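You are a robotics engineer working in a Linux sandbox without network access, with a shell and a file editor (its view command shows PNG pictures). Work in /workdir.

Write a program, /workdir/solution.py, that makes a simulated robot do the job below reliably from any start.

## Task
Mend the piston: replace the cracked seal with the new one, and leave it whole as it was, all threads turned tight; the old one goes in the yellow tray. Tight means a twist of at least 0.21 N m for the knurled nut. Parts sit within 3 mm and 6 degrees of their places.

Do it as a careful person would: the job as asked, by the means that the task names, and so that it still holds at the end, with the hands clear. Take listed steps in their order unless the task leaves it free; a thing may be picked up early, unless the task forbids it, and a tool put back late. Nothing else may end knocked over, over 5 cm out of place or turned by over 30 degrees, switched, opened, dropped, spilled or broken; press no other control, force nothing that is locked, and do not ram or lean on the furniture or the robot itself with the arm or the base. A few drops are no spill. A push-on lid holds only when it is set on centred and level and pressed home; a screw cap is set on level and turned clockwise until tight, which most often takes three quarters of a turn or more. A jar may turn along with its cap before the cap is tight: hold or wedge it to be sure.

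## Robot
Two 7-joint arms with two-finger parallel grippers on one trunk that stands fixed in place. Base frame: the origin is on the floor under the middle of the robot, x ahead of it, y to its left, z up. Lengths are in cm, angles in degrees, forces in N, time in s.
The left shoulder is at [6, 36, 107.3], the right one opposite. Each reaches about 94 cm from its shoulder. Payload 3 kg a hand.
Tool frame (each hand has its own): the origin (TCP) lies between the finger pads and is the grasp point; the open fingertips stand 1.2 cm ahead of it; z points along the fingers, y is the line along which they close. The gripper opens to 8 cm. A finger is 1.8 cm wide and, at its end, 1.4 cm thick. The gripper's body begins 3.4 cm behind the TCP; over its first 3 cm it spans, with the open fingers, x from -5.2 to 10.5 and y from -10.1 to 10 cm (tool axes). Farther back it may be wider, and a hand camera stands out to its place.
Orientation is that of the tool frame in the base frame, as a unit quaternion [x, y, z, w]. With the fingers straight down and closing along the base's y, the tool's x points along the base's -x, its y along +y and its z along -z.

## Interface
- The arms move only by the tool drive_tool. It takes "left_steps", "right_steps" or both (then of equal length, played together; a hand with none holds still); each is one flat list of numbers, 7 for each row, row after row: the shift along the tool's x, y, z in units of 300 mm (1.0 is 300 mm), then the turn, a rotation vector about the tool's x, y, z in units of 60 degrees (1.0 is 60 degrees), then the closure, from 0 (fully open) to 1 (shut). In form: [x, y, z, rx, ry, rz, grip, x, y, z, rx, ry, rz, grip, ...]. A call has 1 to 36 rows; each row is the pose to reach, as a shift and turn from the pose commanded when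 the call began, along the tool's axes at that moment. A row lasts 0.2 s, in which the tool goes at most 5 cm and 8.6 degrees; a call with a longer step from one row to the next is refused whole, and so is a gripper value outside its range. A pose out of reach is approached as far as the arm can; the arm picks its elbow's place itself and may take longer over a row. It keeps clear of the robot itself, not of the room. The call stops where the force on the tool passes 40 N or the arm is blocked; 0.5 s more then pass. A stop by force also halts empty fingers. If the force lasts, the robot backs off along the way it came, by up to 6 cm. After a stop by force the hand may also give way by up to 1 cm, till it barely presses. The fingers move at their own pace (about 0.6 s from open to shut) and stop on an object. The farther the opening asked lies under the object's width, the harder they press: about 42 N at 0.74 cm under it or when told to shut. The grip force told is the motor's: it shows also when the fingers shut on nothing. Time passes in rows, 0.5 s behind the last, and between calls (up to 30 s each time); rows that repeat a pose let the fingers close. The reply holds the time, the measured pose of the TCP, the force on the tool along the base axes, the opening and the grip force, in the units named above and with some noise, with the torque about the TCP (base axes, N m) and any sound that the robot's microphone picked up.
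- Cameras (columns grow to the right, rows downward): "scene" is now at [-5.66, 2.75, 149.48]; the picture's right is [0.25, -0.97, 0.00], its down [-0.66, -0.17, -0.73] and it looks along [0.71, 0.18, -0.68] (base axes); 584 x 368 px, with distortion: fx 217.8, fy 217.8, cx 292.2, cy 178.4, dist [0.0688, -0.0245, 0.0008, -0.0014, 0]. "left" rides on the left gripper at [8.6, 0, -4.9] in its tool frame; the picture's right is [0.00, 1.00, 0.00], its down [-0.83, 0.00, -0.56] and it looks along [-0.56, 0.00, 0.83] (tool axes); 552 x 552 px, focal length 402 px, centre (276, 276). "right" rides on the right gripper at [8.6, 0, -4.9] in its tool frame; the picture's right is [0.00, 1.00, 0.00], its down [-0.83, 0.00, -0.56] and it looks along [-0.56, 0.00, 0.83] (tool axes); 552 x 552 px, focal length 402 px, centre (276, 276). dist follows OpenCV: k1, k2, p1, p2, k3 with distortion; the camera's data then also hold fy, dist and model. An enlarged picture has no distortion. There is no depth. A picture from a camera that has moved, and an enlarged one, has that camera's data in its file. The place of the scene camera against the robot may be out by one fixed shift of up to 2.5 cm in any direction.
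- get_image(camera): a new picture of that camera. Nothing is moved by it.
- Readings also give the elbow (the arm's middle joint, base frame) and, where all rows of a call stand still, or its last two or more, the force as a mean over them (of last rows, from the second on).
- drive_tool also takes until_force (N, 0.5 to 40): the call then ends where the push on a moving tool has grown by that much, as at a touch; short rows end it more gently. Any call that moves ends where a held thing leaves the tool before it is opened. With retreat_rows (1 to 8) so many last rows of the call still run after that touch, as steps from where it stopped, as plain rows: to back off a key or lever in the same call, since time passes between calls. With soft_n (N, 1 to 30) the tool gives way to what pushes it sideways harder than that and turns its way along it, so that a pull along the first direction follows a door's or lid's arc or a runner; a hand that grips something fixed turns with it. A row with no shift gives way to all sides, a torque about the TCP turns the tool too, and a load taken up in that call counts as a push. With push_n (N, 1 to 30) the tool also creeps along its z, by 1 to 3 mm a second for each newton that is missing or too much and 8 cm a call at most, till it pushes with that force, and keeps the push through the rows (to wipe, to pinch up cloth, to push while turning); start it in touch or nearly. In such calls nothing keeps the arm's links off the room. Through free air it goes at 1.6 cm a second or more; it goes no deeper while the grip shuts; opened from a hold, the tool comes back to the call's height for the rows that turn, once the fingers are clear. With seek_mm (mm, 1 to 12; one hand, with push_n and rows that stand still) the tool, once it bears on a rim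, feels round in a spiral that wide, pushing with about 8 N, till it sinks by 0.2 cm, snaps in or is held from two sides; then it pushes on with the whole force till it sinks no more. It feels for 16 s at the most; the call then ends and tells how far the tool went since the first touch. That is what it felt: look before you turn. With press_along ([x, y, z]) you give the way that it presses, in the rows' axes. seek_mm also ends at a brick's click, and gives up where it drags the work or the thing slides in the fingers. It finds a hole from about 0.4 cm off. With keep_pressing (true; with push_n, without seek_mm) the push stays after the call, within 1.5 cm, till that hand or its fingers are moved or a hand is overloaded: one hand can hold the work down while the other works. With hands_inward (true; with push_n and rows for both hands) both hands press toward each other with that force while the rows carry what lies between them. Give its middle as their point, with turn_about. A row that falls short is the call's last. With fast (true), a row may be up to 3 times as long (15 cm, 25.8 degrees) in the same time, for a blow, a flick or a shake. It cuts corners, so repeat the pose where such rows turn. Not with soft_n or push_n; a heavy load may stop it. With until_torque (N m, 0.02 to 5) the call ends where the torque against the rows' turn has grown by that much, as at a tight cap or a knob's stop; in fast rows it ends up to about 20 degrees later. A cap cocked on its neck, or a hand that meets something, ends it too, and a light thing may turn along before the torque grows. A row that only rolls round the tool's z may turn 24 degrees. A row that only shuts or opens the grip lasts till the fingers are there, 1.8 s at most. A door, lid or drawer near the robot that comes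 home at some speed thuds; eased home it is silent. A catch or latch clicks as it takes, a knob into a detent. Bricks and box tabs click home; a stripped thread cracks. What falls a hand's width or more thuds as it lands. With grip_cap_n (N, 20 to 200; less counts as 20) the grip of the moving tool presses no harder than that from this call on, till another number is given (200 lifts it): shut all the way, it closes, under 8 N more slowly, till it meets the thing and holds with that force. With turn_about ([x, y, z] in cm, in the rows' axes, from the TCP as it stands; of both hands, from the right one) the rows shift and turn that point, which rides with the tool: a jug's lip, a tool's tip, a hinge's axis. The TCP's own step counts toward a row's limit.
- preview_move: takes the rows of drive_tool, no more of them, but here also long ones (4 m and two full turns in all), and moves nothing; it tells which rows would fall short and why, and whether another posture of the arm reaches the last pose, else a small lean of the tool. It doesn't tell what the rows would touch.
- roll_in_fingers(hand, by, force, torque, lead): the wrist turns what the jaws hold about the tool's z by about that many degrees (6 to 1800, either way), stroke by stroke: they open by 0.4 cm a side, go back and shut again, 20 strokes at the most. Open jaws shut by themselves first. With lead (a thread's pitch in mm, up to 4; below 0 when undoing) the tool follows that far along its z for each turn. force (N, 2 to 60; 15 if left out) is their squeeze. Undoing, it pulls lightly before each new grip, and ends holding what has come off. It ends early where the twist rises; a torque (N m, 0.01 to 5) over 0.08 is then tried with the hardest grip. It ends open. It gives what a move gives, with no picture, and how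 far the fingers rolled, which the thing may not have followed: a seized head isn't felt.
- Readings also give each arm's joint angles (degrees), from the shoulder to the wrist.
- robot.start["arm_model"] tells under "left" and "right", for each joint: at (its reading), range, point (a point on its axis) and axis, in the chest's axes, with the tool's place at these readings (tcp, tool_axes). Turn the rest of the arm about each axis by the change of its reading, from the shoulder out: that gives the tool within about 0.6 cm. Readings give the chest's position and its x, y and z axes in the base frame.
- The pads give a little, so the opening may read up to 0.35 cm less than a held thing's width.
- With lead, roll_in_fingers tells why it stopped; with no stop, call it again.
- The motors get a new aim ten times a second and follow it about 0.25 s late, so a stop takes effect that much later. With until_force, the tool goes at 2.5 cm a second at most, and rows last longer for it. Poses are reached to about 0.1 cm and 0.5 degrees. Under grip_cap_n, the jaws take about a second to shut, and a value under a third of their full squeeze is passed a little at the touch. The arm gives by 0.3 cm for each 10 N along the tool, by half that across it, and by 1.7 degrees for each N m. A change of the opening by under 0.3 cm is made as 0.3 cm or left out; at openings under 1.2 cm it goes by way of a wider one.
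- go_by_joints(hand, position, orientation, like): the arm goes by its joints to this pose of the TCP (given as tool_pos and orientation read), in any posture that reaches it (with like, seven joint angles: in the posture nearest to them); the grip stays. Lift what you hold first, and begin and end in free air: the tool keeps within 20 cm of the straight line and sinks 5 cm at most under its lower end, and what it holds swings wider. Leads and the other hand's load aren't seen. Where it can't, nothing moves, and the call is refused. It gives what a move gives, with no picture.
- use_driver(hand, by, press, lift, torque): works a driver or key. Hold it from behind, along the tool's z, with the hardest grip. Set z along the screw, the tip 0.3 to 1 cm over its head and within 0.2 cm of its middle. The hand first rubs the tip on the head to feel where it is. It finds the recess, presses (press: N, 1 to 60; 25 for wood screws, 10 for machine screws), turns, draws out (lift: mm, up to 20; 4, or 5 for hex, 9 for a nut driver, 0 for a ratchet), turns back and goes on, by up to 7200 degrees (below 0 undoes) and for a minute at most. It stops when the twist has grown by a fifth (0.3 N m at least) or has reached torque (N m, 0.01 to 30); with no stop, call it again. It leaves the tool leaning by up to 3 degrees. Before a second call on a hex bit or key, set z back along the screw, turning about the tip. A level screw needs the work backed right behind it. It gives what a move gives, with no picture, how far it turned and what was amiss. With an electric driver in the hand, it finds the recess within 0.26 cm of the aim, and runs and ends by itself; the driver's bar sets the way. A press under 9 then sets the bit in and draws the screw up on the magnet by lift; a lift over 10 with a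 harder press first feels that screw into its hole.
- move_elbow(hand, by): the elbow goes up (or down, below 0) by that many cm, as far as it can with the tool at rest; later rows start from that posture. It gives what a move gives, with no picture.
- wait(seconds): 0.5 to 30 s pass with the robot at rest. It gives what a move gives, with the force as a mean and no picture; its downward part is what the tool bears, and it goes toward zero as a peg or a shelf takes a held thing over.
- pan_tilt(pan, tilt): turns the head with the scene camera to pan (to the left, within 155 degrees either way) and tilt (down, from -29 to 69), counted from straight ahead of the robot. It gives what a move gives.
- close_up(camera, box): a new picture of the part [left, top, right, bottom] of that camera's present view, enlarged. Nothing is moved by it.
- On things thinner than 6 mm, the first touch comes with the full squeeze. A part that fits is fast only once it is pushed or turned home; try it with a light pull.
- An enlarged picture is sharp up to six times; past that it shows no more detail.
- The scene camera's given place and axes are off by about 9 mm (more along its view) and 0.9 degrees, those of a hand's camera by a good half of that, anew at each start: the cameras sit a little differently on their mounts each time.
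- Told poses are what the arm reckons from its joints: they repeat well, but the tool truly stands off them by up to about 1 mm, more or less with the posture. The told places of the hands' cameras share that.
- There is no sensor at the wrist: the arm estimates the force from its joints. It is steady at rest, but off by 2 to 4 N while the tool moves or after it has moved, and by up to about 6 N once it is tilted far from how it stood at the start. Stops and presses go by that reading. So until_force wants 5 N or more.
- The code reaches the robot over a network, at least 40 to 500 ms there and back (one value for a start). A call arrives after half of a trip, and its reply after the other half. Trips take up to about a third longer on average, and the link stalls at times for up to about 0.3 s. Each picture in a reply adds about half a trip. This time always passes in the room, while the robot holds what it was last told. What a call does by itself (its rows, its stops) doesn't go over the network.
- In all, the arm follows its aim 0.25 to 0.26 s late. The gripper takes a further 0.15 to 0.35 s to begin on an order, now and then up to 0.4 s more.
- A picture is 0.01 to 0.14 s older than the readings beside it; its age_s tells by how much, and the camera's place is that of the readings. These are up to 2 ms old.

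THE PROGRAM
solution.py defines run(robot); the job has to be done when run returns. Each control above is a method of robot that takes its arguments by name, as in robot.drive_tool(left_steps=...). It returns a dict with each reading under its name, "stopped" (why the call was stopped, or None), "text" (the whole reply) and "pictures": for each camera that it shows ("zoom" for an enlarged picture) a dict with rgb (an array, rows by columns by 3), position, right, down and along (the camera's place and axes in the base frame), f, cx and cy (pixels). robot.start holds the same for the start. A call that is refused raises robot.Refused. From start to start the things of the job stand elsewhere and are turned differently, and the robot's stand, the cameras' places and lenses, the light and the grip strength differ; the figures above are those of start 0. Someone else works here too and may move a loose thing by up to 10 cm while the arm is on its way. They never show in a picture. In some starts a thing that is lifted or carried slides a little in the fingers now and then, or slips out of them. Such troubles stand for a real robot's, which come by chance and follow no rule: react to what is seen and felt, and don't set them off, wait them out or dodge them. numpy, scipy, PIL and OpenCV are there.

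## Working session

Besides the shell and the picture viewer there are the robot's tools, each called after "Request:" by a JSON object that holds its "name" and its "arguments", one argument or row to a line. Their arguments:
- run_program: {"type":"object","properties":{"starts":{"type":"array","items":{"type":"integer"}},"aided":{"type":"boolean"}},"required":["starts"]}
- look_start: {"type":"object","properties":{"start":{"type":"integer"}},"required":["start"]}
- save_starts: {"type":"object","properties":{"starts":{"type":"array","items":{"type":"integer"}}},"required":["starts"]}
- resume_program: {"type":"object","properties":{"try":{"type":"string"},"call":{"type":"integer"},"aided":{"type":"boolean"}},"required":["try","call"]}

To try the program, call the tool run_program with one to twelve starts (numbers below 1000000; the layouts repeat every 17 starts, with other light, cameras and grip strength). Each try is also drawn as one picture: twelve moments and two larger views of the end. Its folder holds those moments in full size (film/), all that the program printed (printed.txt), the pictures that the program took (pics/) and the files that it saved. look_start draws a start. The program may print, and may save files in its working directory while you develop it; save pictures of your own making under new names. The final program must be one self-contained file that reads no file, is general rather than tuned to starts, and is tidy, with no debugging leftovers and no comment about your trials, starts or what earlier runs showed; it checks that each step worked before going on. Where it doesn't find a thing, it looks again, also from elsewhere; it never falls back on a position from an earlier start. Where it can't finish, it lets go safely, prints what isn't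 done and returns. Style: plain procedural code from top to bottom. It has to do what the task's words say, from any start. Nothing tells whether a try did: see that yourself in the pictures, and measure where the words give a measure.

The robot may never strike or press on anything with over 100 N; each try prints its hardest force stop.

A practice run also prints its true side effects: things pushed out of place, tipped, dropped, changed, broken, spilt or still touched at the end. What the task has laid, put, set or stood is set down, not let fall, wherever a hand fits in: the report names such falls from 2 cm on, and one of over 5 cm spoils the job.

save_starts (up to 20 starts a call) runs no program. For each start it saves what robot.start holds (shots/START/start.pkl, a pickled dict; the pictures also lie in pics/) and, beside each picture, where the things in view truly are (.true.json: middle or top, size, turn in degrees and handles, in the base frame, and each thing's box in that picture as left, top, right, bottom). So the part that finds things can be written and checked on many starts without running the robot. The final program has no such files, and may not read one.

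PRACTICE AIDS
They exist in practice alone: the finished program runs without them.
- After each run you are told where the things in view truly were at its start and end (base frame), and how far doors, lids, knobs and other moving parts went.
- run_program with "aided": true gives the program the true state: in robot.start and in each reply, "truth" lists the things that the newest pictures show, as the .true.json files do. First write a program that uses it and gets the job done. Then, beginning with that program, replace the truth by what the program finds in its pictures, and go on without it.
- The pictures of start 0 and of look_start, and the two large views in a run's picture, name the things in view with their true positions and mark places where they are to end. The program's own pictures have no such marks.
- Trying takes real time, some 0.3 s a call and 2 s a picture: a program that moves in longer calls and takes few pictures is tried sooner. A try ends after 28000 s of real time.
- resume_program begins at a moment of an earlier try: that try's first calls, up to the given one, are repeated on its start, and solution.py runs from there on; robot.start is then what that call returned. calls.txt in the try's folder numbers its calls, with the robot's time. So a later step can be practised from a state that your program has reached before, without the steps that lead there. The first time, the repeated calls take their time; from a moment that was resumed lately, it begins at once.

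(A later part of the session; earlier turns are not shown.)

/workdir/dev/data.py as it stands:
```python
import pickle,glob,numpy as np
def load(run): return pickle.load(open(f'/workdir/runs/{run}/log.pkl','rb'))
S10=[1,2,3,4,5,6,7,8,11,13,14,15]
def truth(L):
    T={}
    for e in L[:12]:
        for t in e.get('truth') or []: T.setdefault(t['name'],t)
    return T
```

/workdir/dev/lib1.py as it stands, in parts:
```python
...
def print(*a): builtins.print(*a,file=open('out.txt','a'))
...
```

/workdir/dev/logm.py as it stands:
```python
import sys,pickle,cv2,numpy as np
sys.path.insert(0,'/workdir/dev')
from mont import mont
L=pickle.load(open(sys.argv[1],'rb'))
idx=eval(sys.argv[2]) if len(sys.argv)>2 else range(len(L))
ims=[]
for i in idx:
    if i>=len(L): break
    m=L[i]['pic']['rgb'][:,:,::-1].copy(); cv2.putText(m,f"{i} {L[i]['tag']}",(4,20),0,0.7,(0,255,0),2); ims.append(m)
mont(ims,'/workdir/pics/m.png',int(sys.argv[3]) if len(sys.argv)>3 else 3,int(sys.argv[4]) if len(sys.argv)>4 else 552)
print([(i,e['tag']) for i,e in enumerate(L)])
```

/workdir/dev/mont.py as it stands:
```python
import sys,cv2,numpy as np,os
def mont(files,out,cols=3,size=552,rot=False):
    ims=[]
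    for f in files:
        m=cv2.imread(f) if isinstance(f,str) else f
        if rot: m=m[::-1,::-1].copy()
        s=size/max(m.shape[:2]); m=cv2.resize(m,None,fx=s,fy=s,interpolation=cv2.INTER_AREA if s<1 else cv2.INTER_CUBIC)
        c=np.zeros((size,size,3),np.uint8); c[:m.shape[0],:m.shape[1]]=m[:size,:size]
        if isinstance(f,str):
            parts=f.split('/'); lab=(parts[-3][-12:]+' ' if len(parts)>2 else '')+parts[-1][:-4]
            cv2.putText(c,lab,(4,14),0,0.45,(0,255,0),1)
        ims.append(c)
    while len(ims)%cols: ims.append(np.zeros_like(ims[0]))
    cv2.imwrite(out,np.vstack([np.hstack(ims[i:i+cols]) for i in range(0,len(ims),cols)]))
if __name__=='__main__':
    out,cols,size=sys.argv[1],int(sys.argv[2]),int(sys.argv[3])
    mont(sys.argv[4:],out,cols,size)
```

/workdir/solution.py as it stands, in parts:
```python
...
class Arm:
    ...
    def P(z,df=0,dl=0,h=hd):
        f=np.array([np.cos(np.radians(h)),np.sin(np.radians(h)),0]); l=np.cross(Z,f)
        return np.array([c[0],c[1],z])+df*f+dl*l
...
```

View /workdir/pics/m.png

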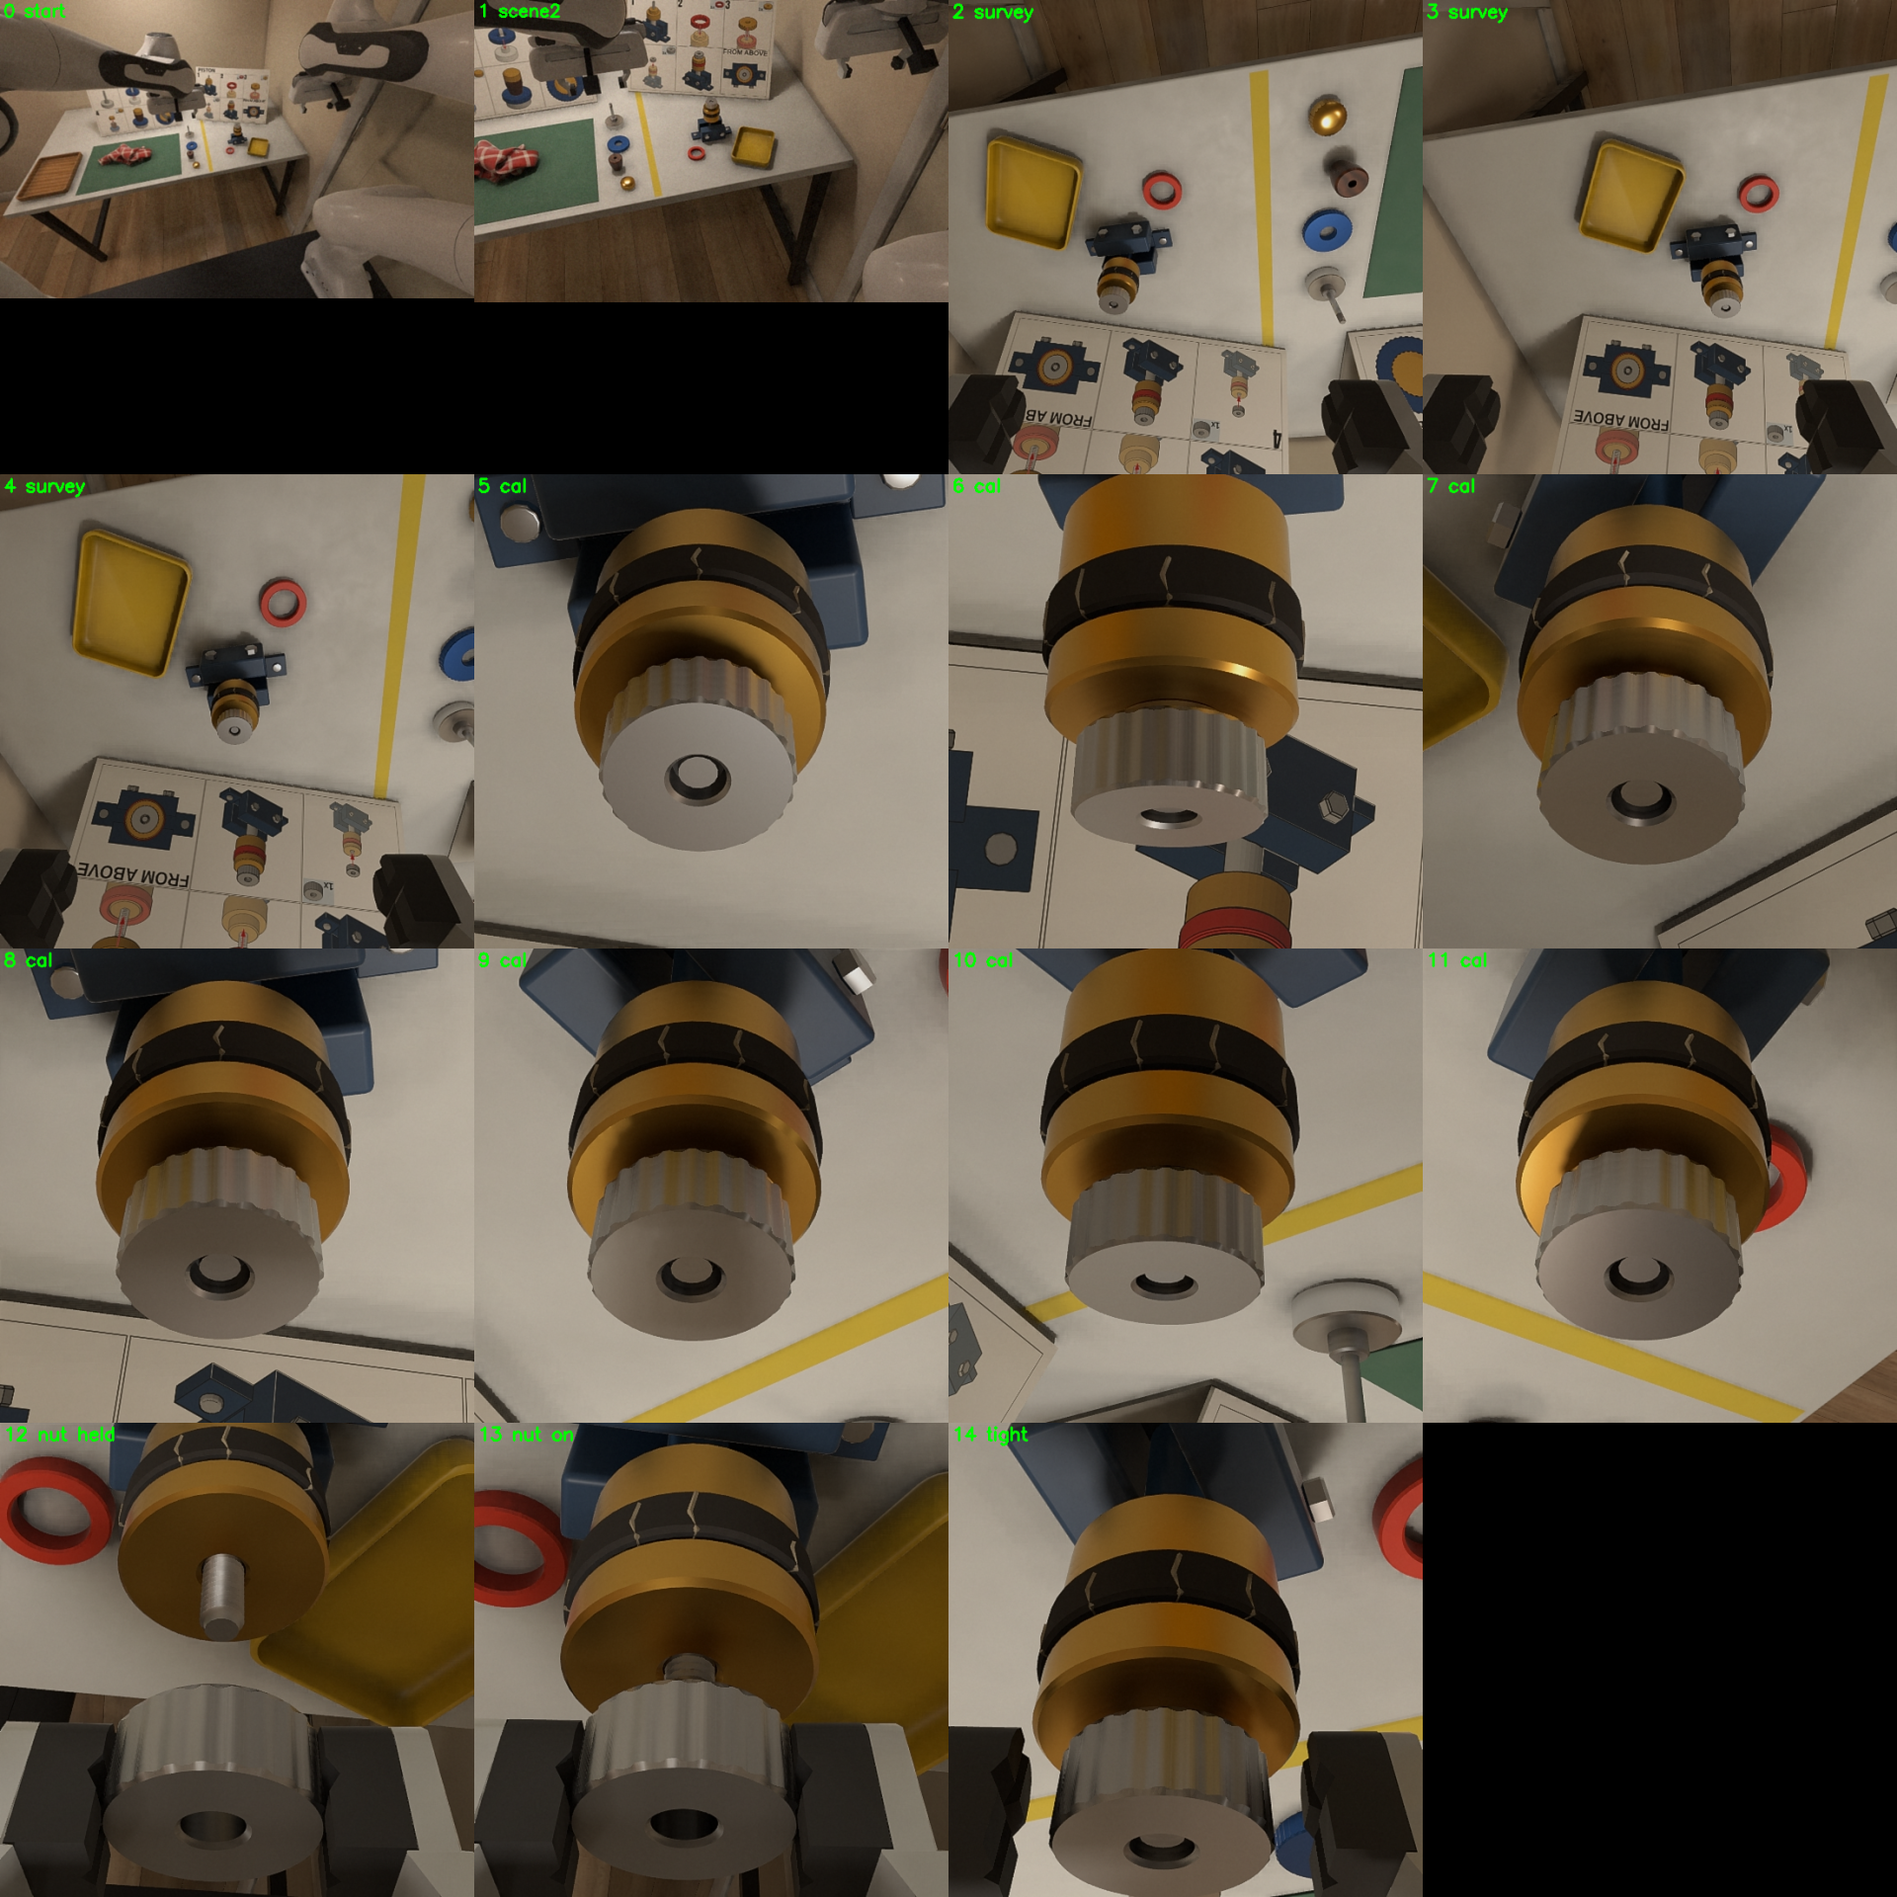

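```bash
cd /workdir; python dev/logm.py runs/006_start0/log.pkl "range(0,30)" 5 390; python - <<'E'
import sys; sys.path.insert(0,'dev')
from data import *
L=load('010_start3'); 
for e in L[:7]: print({k:(v if k!='rgb' else v.shape) for k,v in e['pic'].items()})
import json,glob
for s in range(17):
    T=json.load(open(f'shots/{s}/pics/000_scene.true.json'))['things']
    print(s,[(t['name'][:5],t['size']) for t in T if t['name'] in('new seal','brass crown disc','knurled nut','cracked seal','tray')])
E
```

```text
[(0, 'cal'), (1, 'cal'), (2, 'cal'), (3, 'cal'), (4, 'cal'), (5, 'cal'), (6, 'nut held'), (7, 'all'), (8, 'nut parked'), (9, 'no nut'), (10, 'disc held'), (11, 'all'), (12, 'disc parked'), (13, 'no disc'), (14, 'old gripped'), (15, 'old held'), (16, 'bare')]
{'position': array([ -5.82,  -2.62, 149.17]), 'right': array([-0.24  , -0.9708,  0.    ]), 'down': array([-0.6772,  0.1674, -0.7165]), 'along': array([ 0.6956, -0.172 , -0.6976]), 'f': 248.3, 'cx': 292.2, 'cy': 178.4, 'fy': 248.3, 'dist': array([ 0.0688, -0.0245,  0.0008, -0.0014,  0.    ]), 'model': 'radial', 'age_s': 0.038, 'rgb': (368, 584, 3)}
{'position': array([ -5.82,  -2.62, 149.17]), 'right': array([-0.24  , -0.9708,  0.    ]), 'down': array([-0.6772,  0.1674, -0.7165]), 'along': array([ 0.6956, -0.172 , -0.6976]), 'f': 506.7, 'cx': 291.7, 'cy': 175.0, 'age_s': 0.028, 'rgb': (372, 584, 3)}
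{'position': array([ 45.86, -10.42, 110.9 ]), 'right': array([ 1.638e-01,  9.865e-01, -7.000e-04]), 'down': array([ 0.8146, -0.1348,  0.5641]), 'along': array([ 0.5564, -0.0931, -0.8257]), 'f': 402.1, 'cx': 276.0, 'cy': 276.0, 'age_s': 0.034, 'rgb': (552, 552, 3)}
{'position': array([ 43.69, -24.3 , 110.97]), 'right': array([0.1624, 0.9867, 0.0011]), 'down': array([ 0.8187, -0.1353,  0.5581]), 'along': array([ 0.5509, -0.0897, -0.8297]), 'f': 402.1, 'cx': 276.0, 'cy': 276.0, 'age_s': 0.051, 'rgb': (552, 552, 3)}
{'position': array([ 52.64, -18.72, 108.92]), 'right': array([1.631e-01, 9.866e-01, 6.000e-04]), 'down': array([ 0.8189, -0.1356,  0.5577]), 'along': array([ 0.5503, -0.0905, -0.83  ]), 'f': 402.1, 'cx': 276.0, 'cy': 276.0, 'age_s': 0.047, 'rgb': (552, 552, 3)}
{'position': array([ 59.59, -19.82,  98.94]), 'right': array([1.630e-01, 9.866e-01, 4.000e-04]), 'down': array([ 0.8141, -0.1347,  0.5649]), 'along': array([ 0.5575, -0.0917, -0.8251]), 'f': 1268.4, 'cx': 280.7, 'cy': 258.7, 'age_s': 0.023, 'rgb': (552, 552, 3)}
{'position': array([ 55.48, -19.11,  90.64]), 'right': array([ 0.1675,  0.9858, -0.0013]), 'down': array([ 0.5761, -0.0969,  0.8116]), 'along': array([ 0.8   , -0.1367, -0.5842]), 'f': 1093.5, 'cx': 277.4, 'cy': 54.4, 'age_s': 0.022, 'rgb': (552, 552, 3)}
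0 [('new s', [4.4, 4.4, 1.0]), ('brass', [4.1, 3.9, 1.0]), ('knurl', [3.0, 2.9, 1.6]), ('crack', [4.4, 4.4, 1.0]), ('tray', [8.9, 11.4])]
1 [('new s', [4.4, 4.4, 1.0]), ('brass', [4.1, 3.9, 1.0]), ('knurl', [3.0, 2.9, 1.6]), ('crack', [4.4, 4.4, 1.0]), ('tray', [8.9, 11.4])]
2 [('new s', [4.4, 4.4, 1.0]), ('brass', [4.1, 3.9, 1.0]), ('knurl', [3.0, 2.9, 1.6]), ('crack', [4.4, 4.4, 1.0]), ('tray', [8.9, 11.4])]
3 [('new s', [4.4, 4.4, 1.0]), ('brass', [4.1, 3.9, 1.0]), ('knurl', [3.0, 2.9, 1.6]), ('crack', [4.4, 4.4, 1.0]), ('tray', [8.9, 11.4])]
4 [('new s', [4.4, 4.4, 1.0]), ('brass', [4.1, 3.9, 1.0]), ('knurl', [3.0, 2.9, 1.6]), ('crack', [4.4, 4.4, 1.0]), ('tray', [8.9, 11.4])]
5 [('new s', [4.4, 4.4, 1.0]), ('brass', [4.1, 3.9, 1.0]), ('knurl', [3.0, 2.9, 1.6]), ('crack', [4.4, 4.4, 1.0]), ('tray', [8.9, 11.4])]
6 [('new s', [4.4, 4.4, 1.0]), ('brass', [4.1, 3.9, 1.0]), ('knurl', [3.0, 2.9, 1.6]), ('crack', [4.4, 4.4, 1.0]), ('tray', [8.9, 11.4])]
7 [('new s', [4.4, 4.4, 1.0]), ('brass', [4.1, 3.9, 1.0]), ('knurl', [3.0, 2.9, 1.6]), ('crack', [4.4, 4.4, 1.0]), ('tray', [8.9, 11.4])]
8 [('new s', [4.4, 4.4, 1.0]), ('brass', [4.1, 3.9, 1.0]), ('knurl', [3.0, 2.9, 1.6]), ('crack', [4.4, 4.4, 1.0]), ('tray', [8.9, 11.4])]
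9 [('new s', [4.4, 4.4, 1.0]), ('brass', [4.1, 3.9, 1.0]), ('knurl', [3.0, 2.9, 1.6]), ('crack', [4.4, 4.4, 1.0]), ('tray', [8.9, 11.4])]
10 [('new s', [4.4, 4.4, 1.0]), ('brass', [4.1, 3.9, 1.0]), ('knurl', [3.0, 2.9, 1.6]), ('crack', [4.4, 4.4, 1.0]), ('tray', [8.9, 11.4])]
11 [('new s', [4.4, 4.4, 1.0]), ('brass', [4.1, 3.9, 1.0]), ('knurl', [3.0, 2.9, 1.6]), ('crack', [4.4, 4.4, 1.0]), ('tray', [8.9, 11.4])]
12 [('new s', [4.4, 4.4, 1.0]), ('brass', [4.1, 3.9, 1.0]), ('knurl', [3.0, 2.9, 1.6]), ('crack', [4.4, 4.4, 1.0]), ('tray', [8.9, 11.4])]
13 [('new s', [4.4, 4.4, 1.0]), ('brass', [4.1, 3.9, 1.0]), ('knurl', [3.0, 2.9, 1.6]), ('crack', [4.4, 4.4, 1.0]), ('tray', [8.9, 11.4])]
14 [('new s', [4.4, 4.4, 1.0]), ('brass', [4.1, 3.9, 1.0]), ('knurl', [3.0, 2.9, 1.6]), ('crack', [4.4, 4.4, 1.0]), ('tray', [8.9, 11.4])]
15 [('new s', [4.4, 4.4, 1.0]), ('brass', [4.1, 3.9, 1.0]), ('knurl', [3.0, 2.9, 1.6]), ('crack', [4.4, 4.4, 1.0]), ('tray', [8.9, 11.4])]
16 [('new s', [4.4, 4.4, 1.0]), ('brass', [4.1, 3.9, 1.0]), ('knurl', [3.0, 2.9, 1.6]), ('crack', [4.4, 4.4, 1.0]), ('tray', [8.9, 11.4])]
```

View /workdir/pics/m.png

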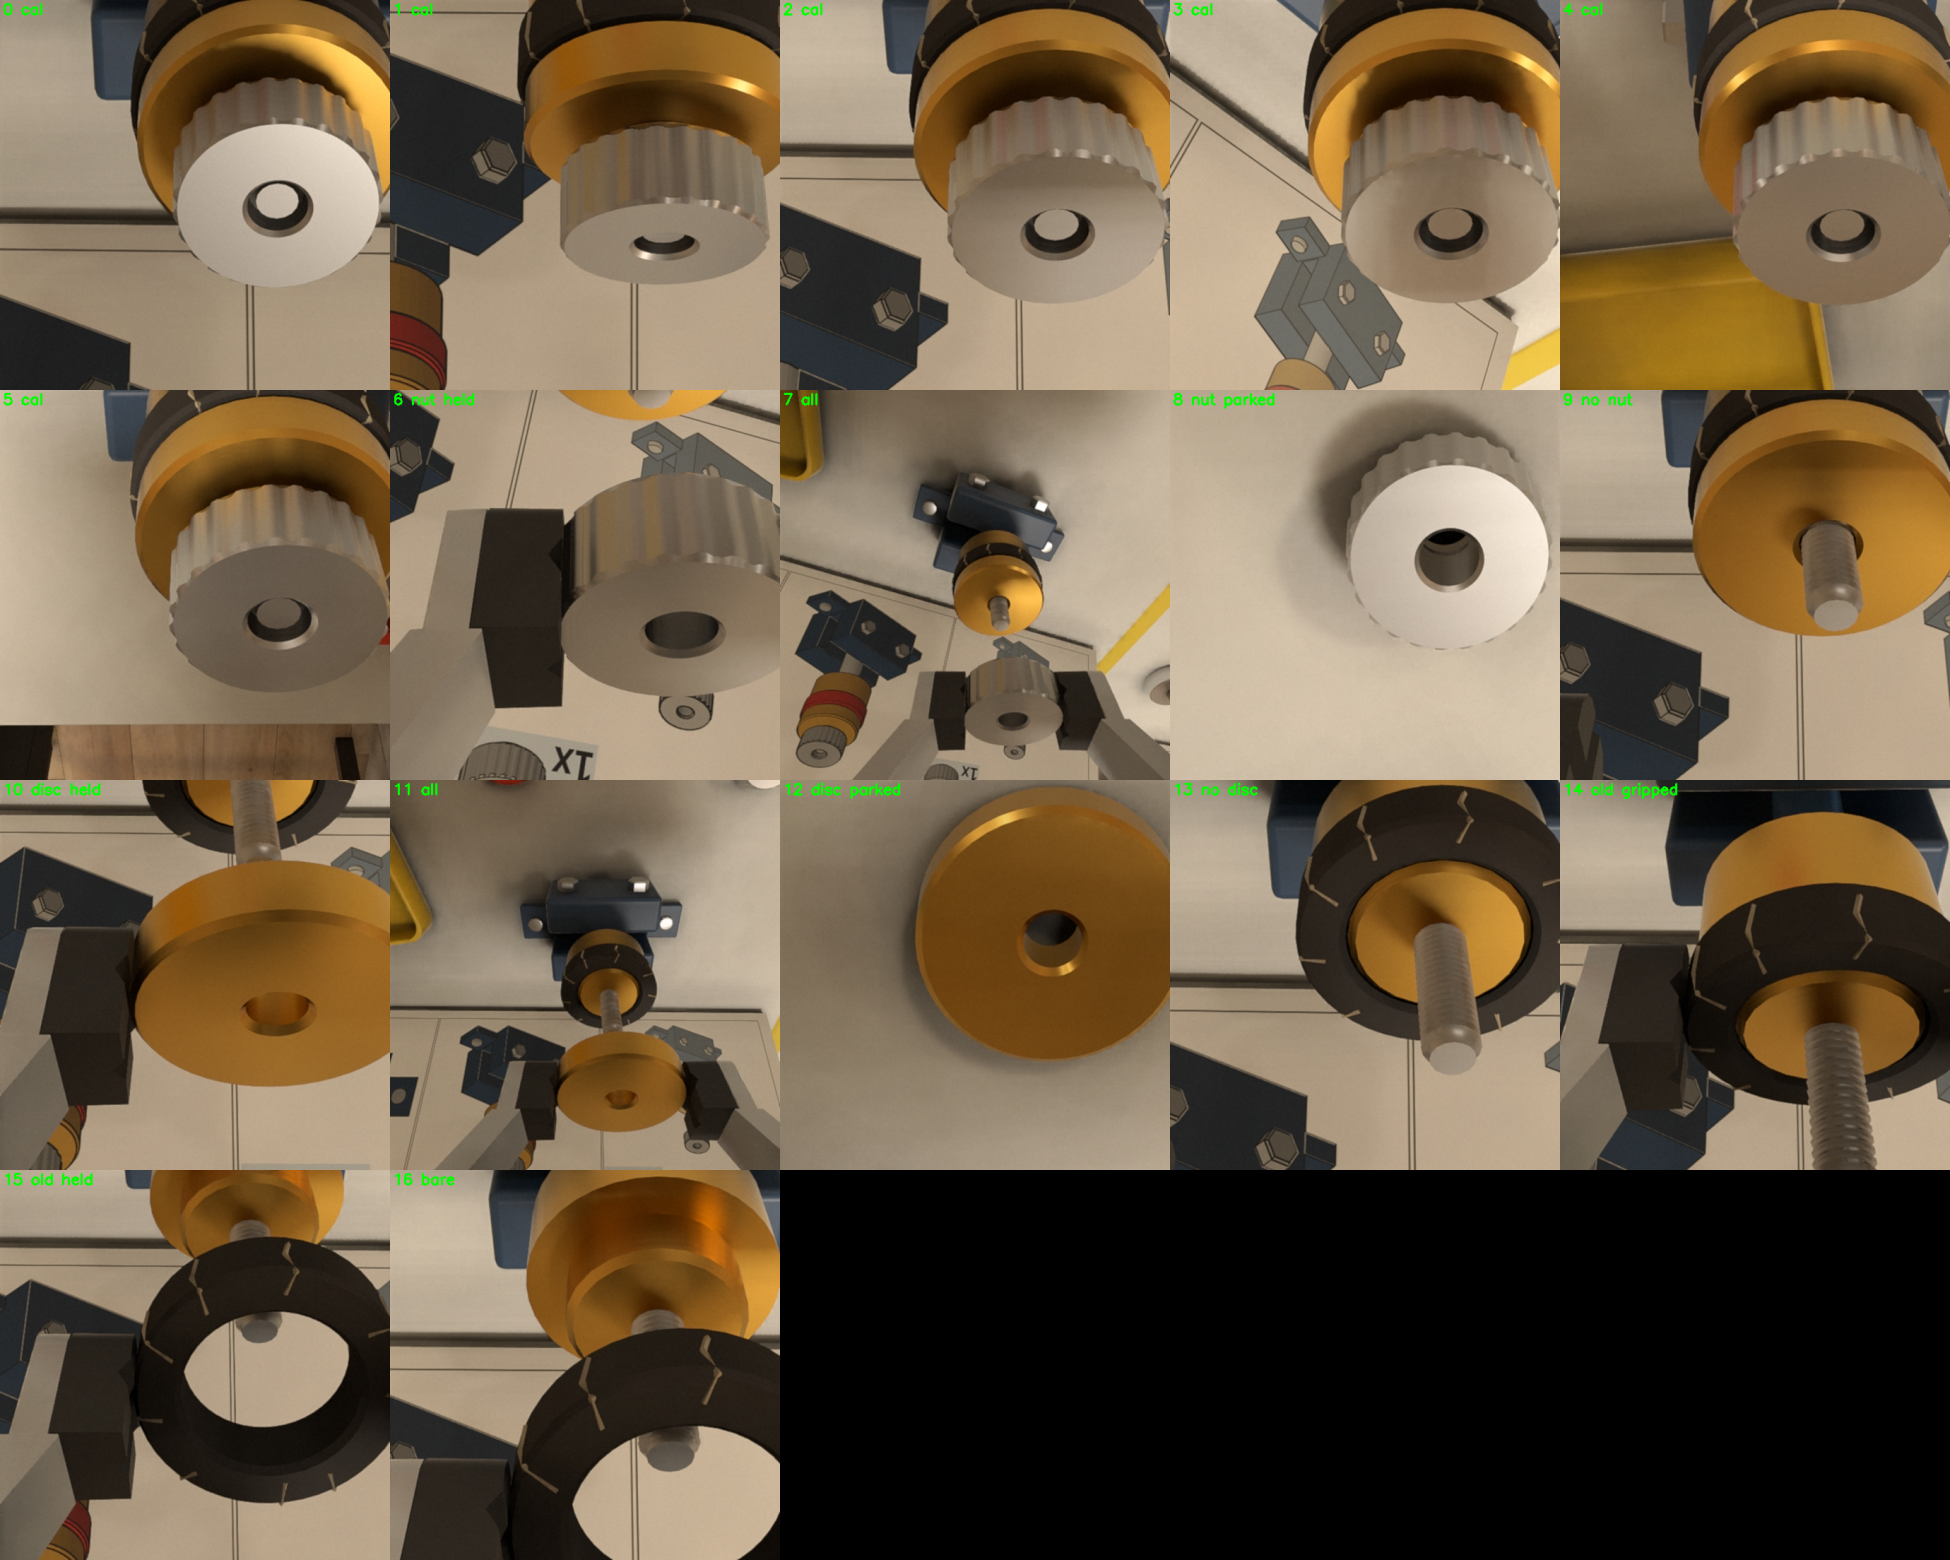

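```bash
cd /workdir; cat > dev/vis.py <<'E'
import numpy as np, cv2
from scipy.spatial.transform import Rotation as Rot
from scipy.optimize import least_squares
UP=np.array([0.,0,1])
# ring = (inner radius, outer radius, bottom, top, chamfer)
NUT=[(0.42,1.48,0,1.6,0.09)]
DISC=[(0.43,2.0,0,1.0,0.1)]
SEAL=[(1.4,2.2,0,1.0,0.18)]
CORE=[(0,2.0,-2.2,0,0.05),(0,1.35,0,1.0,0.1),(0,0.4,1.0,3.45,0.1)]
def raised(shape,by): return [(a,b,c+by,d+by,e) for a,b,c,d,e in shape]
def piston(n): return CORE+sum([SEAL,raised(DISC,1.0),raised(NUT,2.0)][:n],[])

def make_view(pic):
    M=np.array([pic['right'],pic['down'],pic['along']],float)
    u,_,vt=np.linalg.svd(M)
    return dict(rgb=pic['rgb'],eye=np.array(pic['position'],float),axes=u@vt,f=pic['f'],c=np.array([pic['cx'],pic['cy']]))
def project(view,pts):
    q=(pts-view['eye'])@view['axes'].T
    return view['c']+view['f']*q[...,:2]/q[...,2:]
def sample(img,uv):
    uv=(uv-0.5).astype(np.float32); flat=uv.reshape(-1,2); n=len(flat); w=min(n,4096); pad=-n%w
    m=np.vstack([flat,np.zeros((pad,2),np.float32)]).reshape(-1,w,2)
    out=cv2.remap(img,m,None,cv2.INTER_LINEAR)
    return out.reshape((-1,)+img.shape[2:])[:n].reshape(uv.shape[:-1]+img.shape[2:])
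def inside(shape,pts,skin=0.012):
    r=np.hypot(pts[...,0],pts[...,1]); z=pts[...,2]; hit=np.zeros(r.shape,bool)
    for ri,ro,z0,z1,ch in shape:
        dr=np.minimum(ro-r,r-ri) if ri else ro-r; dz=np.minimum(z-z0,z1-z)
        hit|=(dr>skin)&(dz>-skin)&(dr+dz>ch+skin)
    return hit
def outline(shape,eye,ids=False):
    pts,tan,tag=[],[],[]
    az=np.arctan2(eye[1],eye[0]); far=np.hypot(eye[0],eye[1])
    for k,(ri,ro,z0,z1,ch) in enumerate(shape):
        circles=[(ro,z0+ch),(ro,z1-ch),(ro-ch,z1)]
        if ri: circles+=[(ri+ch,z1),(ri,z1-ch),(ri,z0+ch)]
        for j,(r,z) in enumerate(circles):
            a=az+np.linspace(0,2*np.pi,int(20+22*r),endpoint=False)
            pts.append(np.c_[r*np.cos(a),r*np.sin(a),z+0*a]); tan.append(np.c_[-np.sin(a),np.cos(a),0*a]); tag+= [k*10+j]*len(a)
        if far>ro:
            z=np.arange(z0+ch+0.1,z1-ch,0.2)
            for a in az+np.arccos(ro/far)*np.array([-1,1]):
                pts.append(np.c_[ro*np.cos(a)+0*z,ro*np.sin(a)+0*z,z]); tan.append(np.tile(UP,(len(z),1))); tag+=[k*10+9]*len(z)
    pts,tan=np.vstack(pts),np.vstack(tan)
    ray=eye-pts; ray/=np.linalg.norm(ray,axis=1)[:,None]
    seen=~inside(shape,pts[:,None]+ray[:,None]*np.geomspace(0.05,6,50)[:,None]).any(1)
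    if ids: return pts[seen],tan[seen],np.array(tag)[seen]
    return pts[seen],tan[seen]
def edge_field(rgb,blur):
    img=cv2.GaussianBlur(np.sqrt(rgb.astype(np.float32)/255),(0,0),blur)
    gx,gy=(cv2.Sobel(img,-1,*d,scale=blur/8) for d in((1,0),(0,1)))
    field=np.dstack([(gx*gx-gy*gy).sum(2),2*(gx*gy).sum(2)])
    size=np.linalg.norm(field,axis=2,keepdims=True)
    return field/(size+1e-9)*np.sqrt(size)/(np.sqrt(size)+0.02)
def normals(view,pts,tan):
    uv=project(view,pts); t=project(view,pts+0.01*tan)-uv
    t/=np.linalg.norm(t,axis=1)[:,None]
    return uv,np.c_[-t[:,1],t[:,0]]
def doubled(n): return np.c_[n[:,0]**2-n[:,1]**2,2*n[:,0]*n[:,1]]
def search(view,shape,at,span,step,depth=0):
    pts,tan=outline(shape,view['eye']-at); uv,n=normals(view,pts+at,tan)
    ray=at-view['eye']; dist=np.linalg.norm(ray); ray/=dist
    e1=np.cross(ray,view['axes'][1]); e1/=np.linalg.norm(e1); e2=np.cross(ray,e1)
    px=view['f']/dist; field=edge_field(view['rgb'],max(0.8,0.6*step*px))
    g=np.arange(-round(span/step),round(span/step)+1)*step; dstep=step*dist/2.5
    d=np.arange(-round(depth/dstep),round(depth/dstep)+1)*dstep
    cand=at+np.stack(np.meshgrid(g,g,d),-1).reshape(-1,3)@np.array([e1,e2,ray])
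    score=(sample(field,project(view,cand[:,None]+pts))*doubled(n)).sum(2).mean(1)
    k=score.argmax(); return cand[k],score[k]
def edge_points(view,pts,tan,reach):
    uv,n=normals(view,pts,tan); px=view['f']/np.linalg.norm(pts.mean(0)-view['eye'])
    img=cv2.GaussianBlur(np.sqrt(view['rgb'].astype(np.float32)/255),(0,0),max(0.7,0.012*px))
    s=np.arange(-np.ceil(2*reach*px)-3,np.ceil(2*reach*px)+4)*0.5; t=np.c_[n[:,1],-n[:,0]]
    grid=uv[:,None,None]+s[:,None,None]*n[:,None,None]+(np.linspace(-0.04,0.04,5)*px)[:,None]*t[:,None,None]
    prof=sample(img,grid).mean(2); g=np.linalg.norm(prof[:,2:]-prof[:,:-2],axis=2); s=s[1:-1]
    peak=(g[:,1:-1]>=g[:,:-2])&(g[:,1:-1]>g[:,2:])
    k=(g[:,1:-1]*peak*np.exp(-(s[1:-1]/(reach*px))**2)).argmax(1)+1; i=np.arange(len(k))
    a,b,c=g[i,k-1],g[i,k],g[i,k+1]; off=s[k]+0.25*(a-c)/np.minimum(a-2*b+c,-1e-9)
    size=np.array(view['rgb'].shape[1::-1])
    ok=peak[i,k-1]&(grid.min((1,2))>1).all(1)&(grid.max((1,2))<size-1).all(1)
    con=b*max(0.7,0.012*px)
    return uv+np.where(ok,off,0)[:,None]*n,n,ok*con/(con+0.02),px
def refine(view,shape,at):
    for reach in(0.07,0.05,0.04):
        pts,tan=outline(shape,view['eye']-at); uv,n,w,px=edge_points(view,pts+at,tan,reach)
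        res=lambda x:((project(view,pts+x)-uv)*n).sum(1)*w/px
        sol=least_squares(res,at,loss='cauchy',f_scale=0.008); at=sol.x
    err=np.abs(((project(view,pts+at)-uv)*n).sum(1))/px
    return at,float((w*(err<0.03)).mean())
def draw(view,shape,at,k=1):
    im=cv2.resize(view['rgb'][:,:,::-1].copy(),None,fx=k,fy=k,interpolation=cv2.INTER_CUBIC); pts,_=outline(shape,view['eye']-at)
    for u,v in project(view,pts+at)*k-0.5: cv2.circle(im,(int(u*16),int(v*16)),12,(0,255,0),-1,cv2.LINE_AA,4)
    return im
E
cat > dev/t1.py <<'E'
import sys,time; sys.path.insert(0,'/workdir/dev')
from data import *; from vis import *; from mont import mont
np.set_printoptions(precision=3,suppress=True)
ims=[]
for s in [3,8]:
    L=load(f'010_start{s}'); T=truth(L); P=np.array(T['knurled nut']['centre']); P[2]=81.6
    for e in L[5:12]:
        t0=time.time()
        v=make_view(e['pic']); at,sc=search(v,piston(3),P,1.2,0.12,1.0); at,sc2=search(v,piston(3),at,0.12,0.04,0.4); at2,q=refine(v,piston(3),at)
        print(s,at-P,at2-P,round(sc,2),round(sc2,2),round(q,2),round(time.time()-t0,2)); ims.append(draw(v,piston(3),at2,1.5))
mont(ims[:6],'/workdir/pics/m.png',3,660)
E
python dev/t1.py
```

```text
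3 [-0.504 -0.199  1.219] [-0.47  -0.215  1.17 ] 0.61 0.57 0.59 0.19
3 [-0.786 -0.19   0.872] [-0.76  -0.216  0.861] 0.46 0.48 0.51 0.16
3 [-0.384  0.064  0.947] [-0.414  0.119  1.016] 0.53 0.51 0.52 0.16
3 [-0.437 -0.247  1.098] [-0.396 -0.267  1.042] 0.55 0.5 0.55 0.13
3 [ 0.075 -0.411  0.93 ] [-0.005 -0.496  1.053] 0.52 0.49 0.56 0.16
3 [-0.154 -0.616  0.912] [-0.186 -0.691  0.937] 0.5 0.49 0.57 0.13
3 [ 0.451 -0.241  1.075] [ 0.423 -0.201  1.037] 0.53 0.51 0.56 0.16
8 [-0.526  0.328  0.03 ] [-0.654  0.336  0.242] 0.6 0.54 0.6 0.15
8 [-0.413  0.227 -0.19 ] [-0.657  0.253 -0.08 ] 0.46 0.4 0.53 0.13
8 [-0.232  0.574  0.108] [-0.231  0.567  0.105] 0.52 0.49 0.51 0.13
8 [-0.635  0.269  0.072] [-0.619  0.267  0.075] 0.56 0.53 0.57 0.15
8 [-0.583 -0.276  0.131] [-0.556 -0.256  0.115] 0.57 0.5 0.56 0.13
8 [-0.627 -0.314  0.04 ] [-0.576 -0.246 -0.017] 0.51 0.52 0.57 0.18
8 [-0.004 -0.38   0.039] [ 0.037 -0.437  0.123] 0.58 0.53 0.54 0.16
```

View /workdir/pics/m.png

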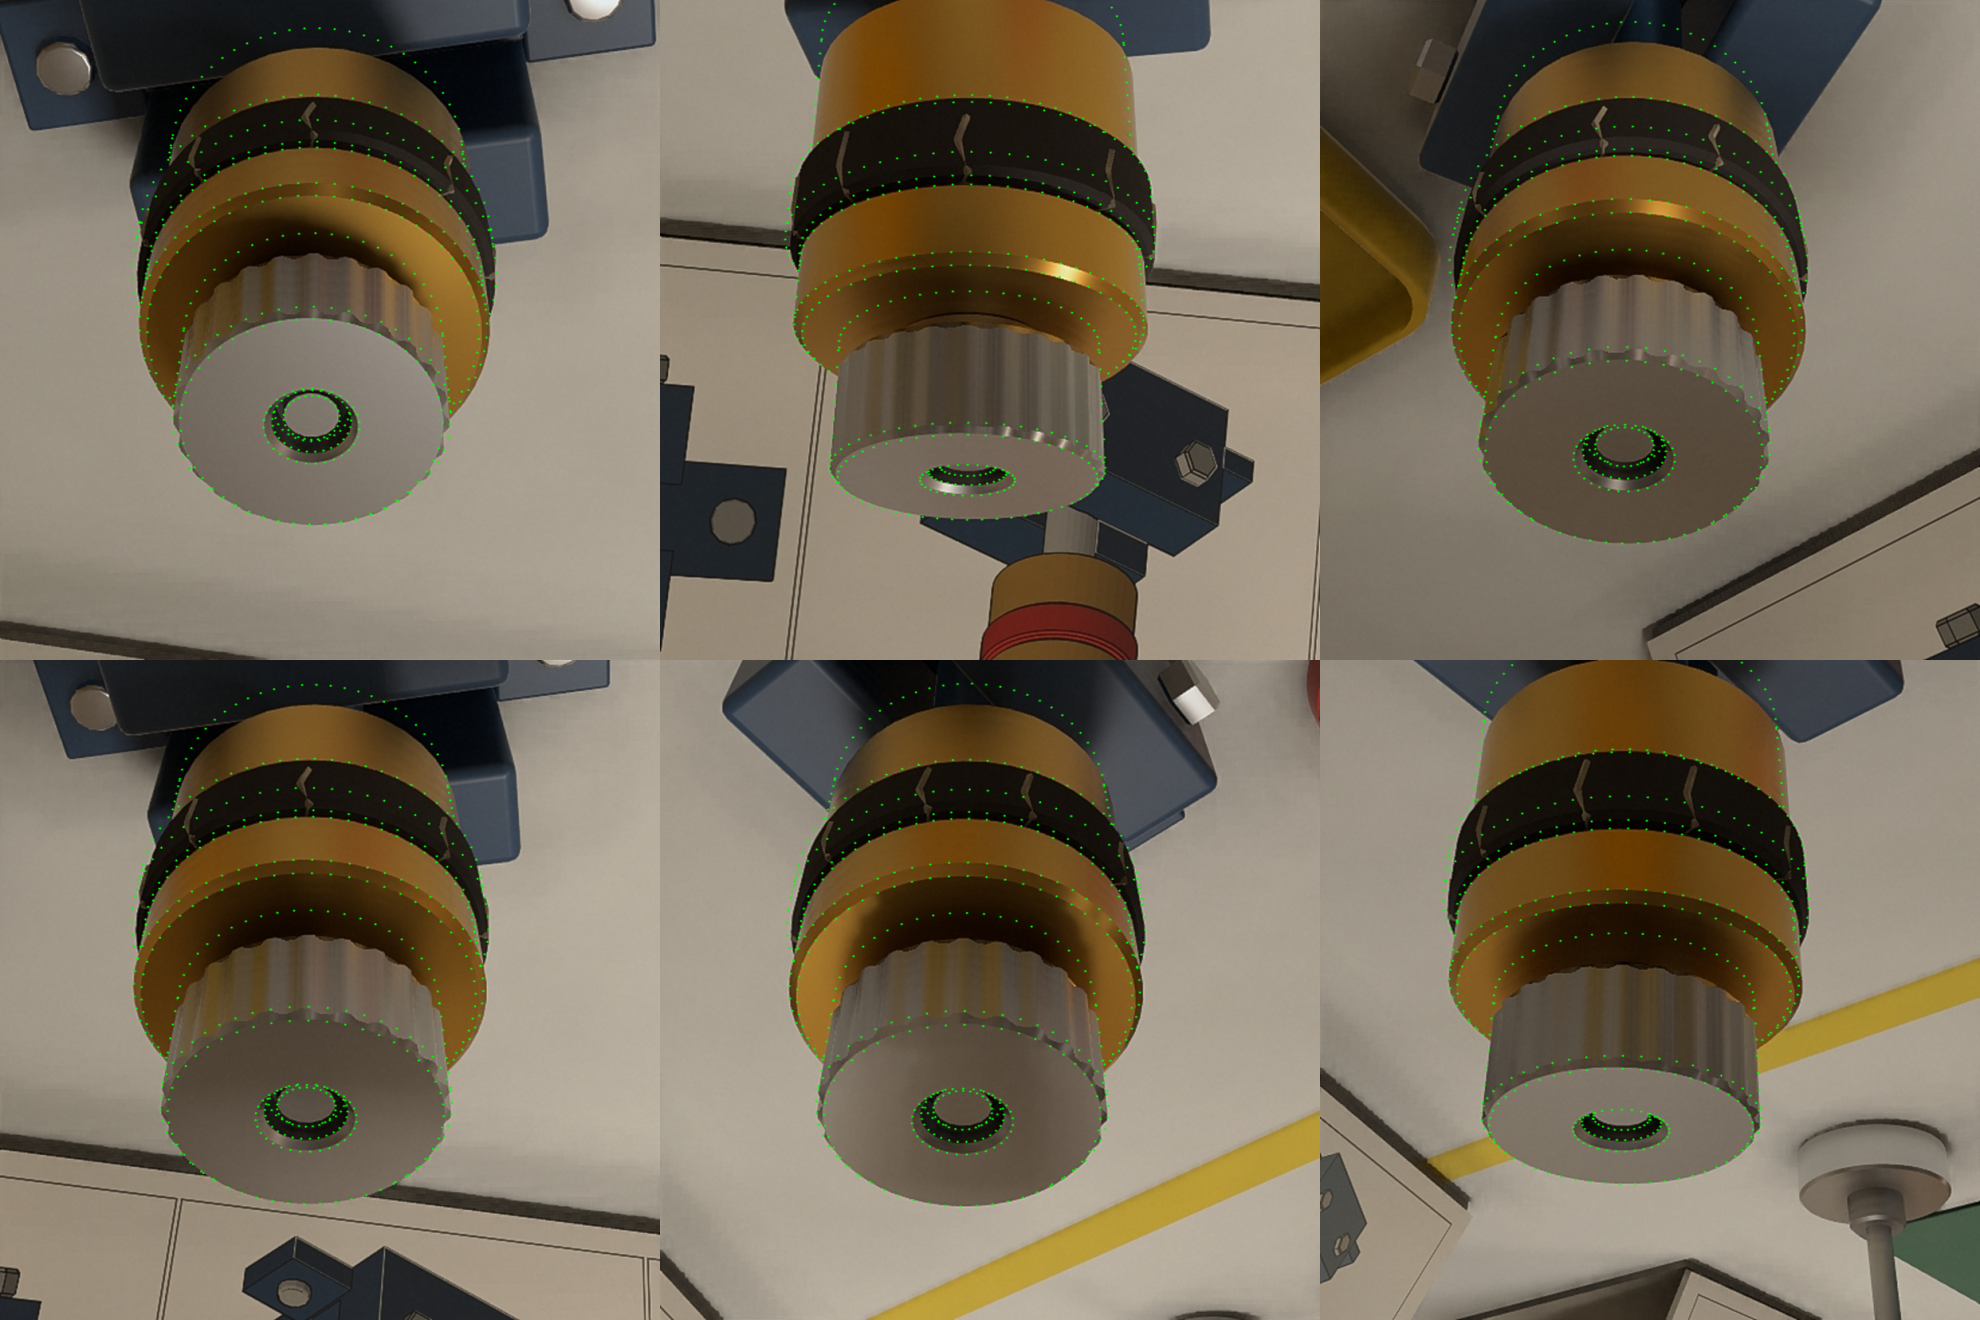

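```bash
cd /workdir; cat > dev/t2.py <<'E'
import sys,time; sys.path.insert(0,'/workdir/dev')
from data import *; import vis; from vis import *; from mont import mont
np.set_printoptions(precision=3,suppress=True,linewidth=200)
def shape_of(x):
    br,bz,sr,sc,dr,dc,nr,nc,nb,hr,st,nz,dz=x
    return [(0,br,bz,0,0.05),(0,1.35,0,1.0,0.1),(0,0.4,1.0,st,0.1),(1.4,sr,0,1.0,sc),(0.43,dr,1.0,dz,dc),(0.42,0.9,2.0,nb,0.0),(hr,nr,nb,nz,nc)]
x=[1.95,-1.9,2.18,0.2,2.0,0.1,1.48,0.09,2.3,0.42,3.45,3.6,2.0]
shape=shape_of(x)
def calibrate(obs):
    def res(x):
        out=[]
        for e,v,at in obs:
            m=v['axes']@(at-v['eye']); q=Rot.from_rotvec(x[6:9]).apply(m)+x[3:6]
            d=v['eye']+v['axes'].T@q-x[:3]; ray=(at-v['eye'])/np.linalg.norm(m)
            out+=list((d-0.5*ray*(ray@d))/0.03)
        return np.r_[out,x[3:6]/0.6,x[6:9]/0.01]
    s=least_squares(res,np.r_[obs[0][2],np.zeros(6)]); return s.x,np.sqrt(np.mean(s.fun[:-6]**2))*0.03
def corrected(v,x):
    w=dict(v); w['eye']=v['eye']+v['axes'].T@x[3:6]; w['axes']=Rot.from_rotvec(x[6:9]).as_matrix().T@v['axes']; return w
ALL=[]
for s in S10:
    L=load(f'010_start{s}'); T=truth(L); P=np.array(T['knurled nut']['centre']); P[2]=81.6; obs=[]
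    for e in L[5:12]:
        v=make_view(e['pic']); at,sc=search(v,shape,P,1.5,0.12,1.8); at,sc2=search(v,shape,at,0.12,0.04,0.6); at2,q=refine(v,shape,at); obs.append((e,v,at2))
    c,rms=calibrate(obs); print(s,c[:3]-P,c[3:6],np.degrees(c[6:]),round(rms,3))
    for e,v,at in obs:
        w=corrected(v,c); at,q=refine(w,shape,c[:3]); ALL.append((s,w,at,P))
pickle.dump(ALL,open('/tmp/all.pkl','wb'))
E
python dev/t2.py
cat > dev/t3.py <<'E'
import sys,time; sys.path.insert(0,'/workdir/dev')
from data import *; import vis; from vis import *; from mont import mont
ALL=pickle.load(open('/tmp/all.pkl','rb'))
shape=[(0,1.95,-1.9,0,0.05),(0,1.35,0,1.0,0.1),(0,0.4,1.0,3.45,0.1),(1.4,2.18,0,1.0,.2),(0.43,2,1.0,2,.1),(0.42,0.9,2.0,2.3,0.0),(.42,1.48,2.3,3.6,.09)]
# vote in (r,z): orientation-matched edge strength of visible circle points
rs=np.arange(0.1,2.5,0.01); zs=np.arange(-2.4,3.9,0.01); acc=np.zeros((len(zs),len(rs))); cnt=acc.copy()
for s,v,at,P in ALL[::2]:
    F=edge_field(v['rgb'],0.8); eye=v['eye']-at; az=np.arctan2(eye[1],eye[0])
    for a in az+np.radians(np.arange(-170,180,10)):
        pts=np.stack([rs[None]*np.cos(a)+0*zs[:,None],rs[None]*np.sin(a)+0*zs[:,None],zs[:,None]+0*rs],-1)
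        uv,n=normals(v,pts.reshape(-1,3)+at,np.array([-np.sin(a),np.cos(a),0]))
        acc+=np.maximum(0,(sample(F,uv)*doubled(n)).sum(1)).reshape(acc.shape)**2
acc/=acc.max(); np.save('/tmp/acc.npy',acc)
im=cv2.applyColorMap((acc[::-1]*255).astype(np.uint8),cv2.COLORMAP_TURBO); im=cv2.resize(im,None,fx=2,fy=2)
cv2.imwrite('/workdir/pics/m.png',im)
from scipy.ndimage import maximum_filter
pk=(acc==maximum_filter(acc,7))&(acc>0.25)
for i,j in zip(*np.nonzero(pk)): print('r %.2f z %.2f  %.2f'%(rs[j],zs[i],acc[i,j]))
E
time python dev/t3.py
```

```text
1 [-0.072  0.026 -0.036] [-0.366  0.161  0.733] [ 0.445  0.226 -0.037] 0.019
2 [-0.026 -0.005  0.021] [ 0.152 -0.364  0.719] [0.116 0.296 0.04 ] 0.014
3 [-0.01  -0.041 -0.026] [ 0.32  -0.316  1.118] [-0.01  -0.173 -0.244] 0.017
4 [-0.036 -0.028 -0.049] [-0.061  0.287  0.15 ] [0.367 0.251 0.173] 0.018
5 [-0.056  0.037 -0.038] [-0.001  0.274  0.466] [ 0.672  0.176 -0.034] 0.019
6 [ 0.01   0.    -0.386] [ 0.01  -0.553  0.662] [ 0.037 -1.026 -0.239] 0.024
7 [-0.035 -0.05  -0.094] [0.391 0.094 0.622] [-0.398  0.433  0.016] 0.016
8 [-0.138  0.066 -0.104] [-0.046  0.336  0.48 ] [ 0.154 -0.319 -0.32 ] 0.02
11 [0.102 0.042 0.015] [ 0.122  0.487 -0.131] [ 0.172 -0.133  0.09 ] 0.018
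13 [ 0.032 -0.022  0.026] [-0.13   0.348  0.598] [-0.194 -0.154 -0.02 ] 0.016
14 [ 0.024 -0.085 -0.077] [-0.149  0.248 -0.138] [ 0.455  0.053 -0.173] 0.02
15 [-0.003 -0.006 -0.106] [ 0.166 -0.356 -0.234] [ 0.806 -0.06   0.013] 0.018
r 2.02 z -1.52  0.47
r 2.15 z 0.13  0.59
r 2.16 z 0.96  0.31
r 2.07 z 1.04  0.31
r 2.02 z 1.13  0.65
r 2.22 z 1.48  0.26
r 2.01 z 1.92  0.62
r 1.92 z 2.03  0.52
r 1.47 z 2.49  0.39
r 0.29 z 3.41  0.91
r 0.43 z 3.52  1.00
r 1.45 z 3.55  0.45
r 0.50 z 3.59  0.71
r 1.40 z 3.59  0.63
real	0m32.229s
user	0m58.957s
sys	0m1.249s
```

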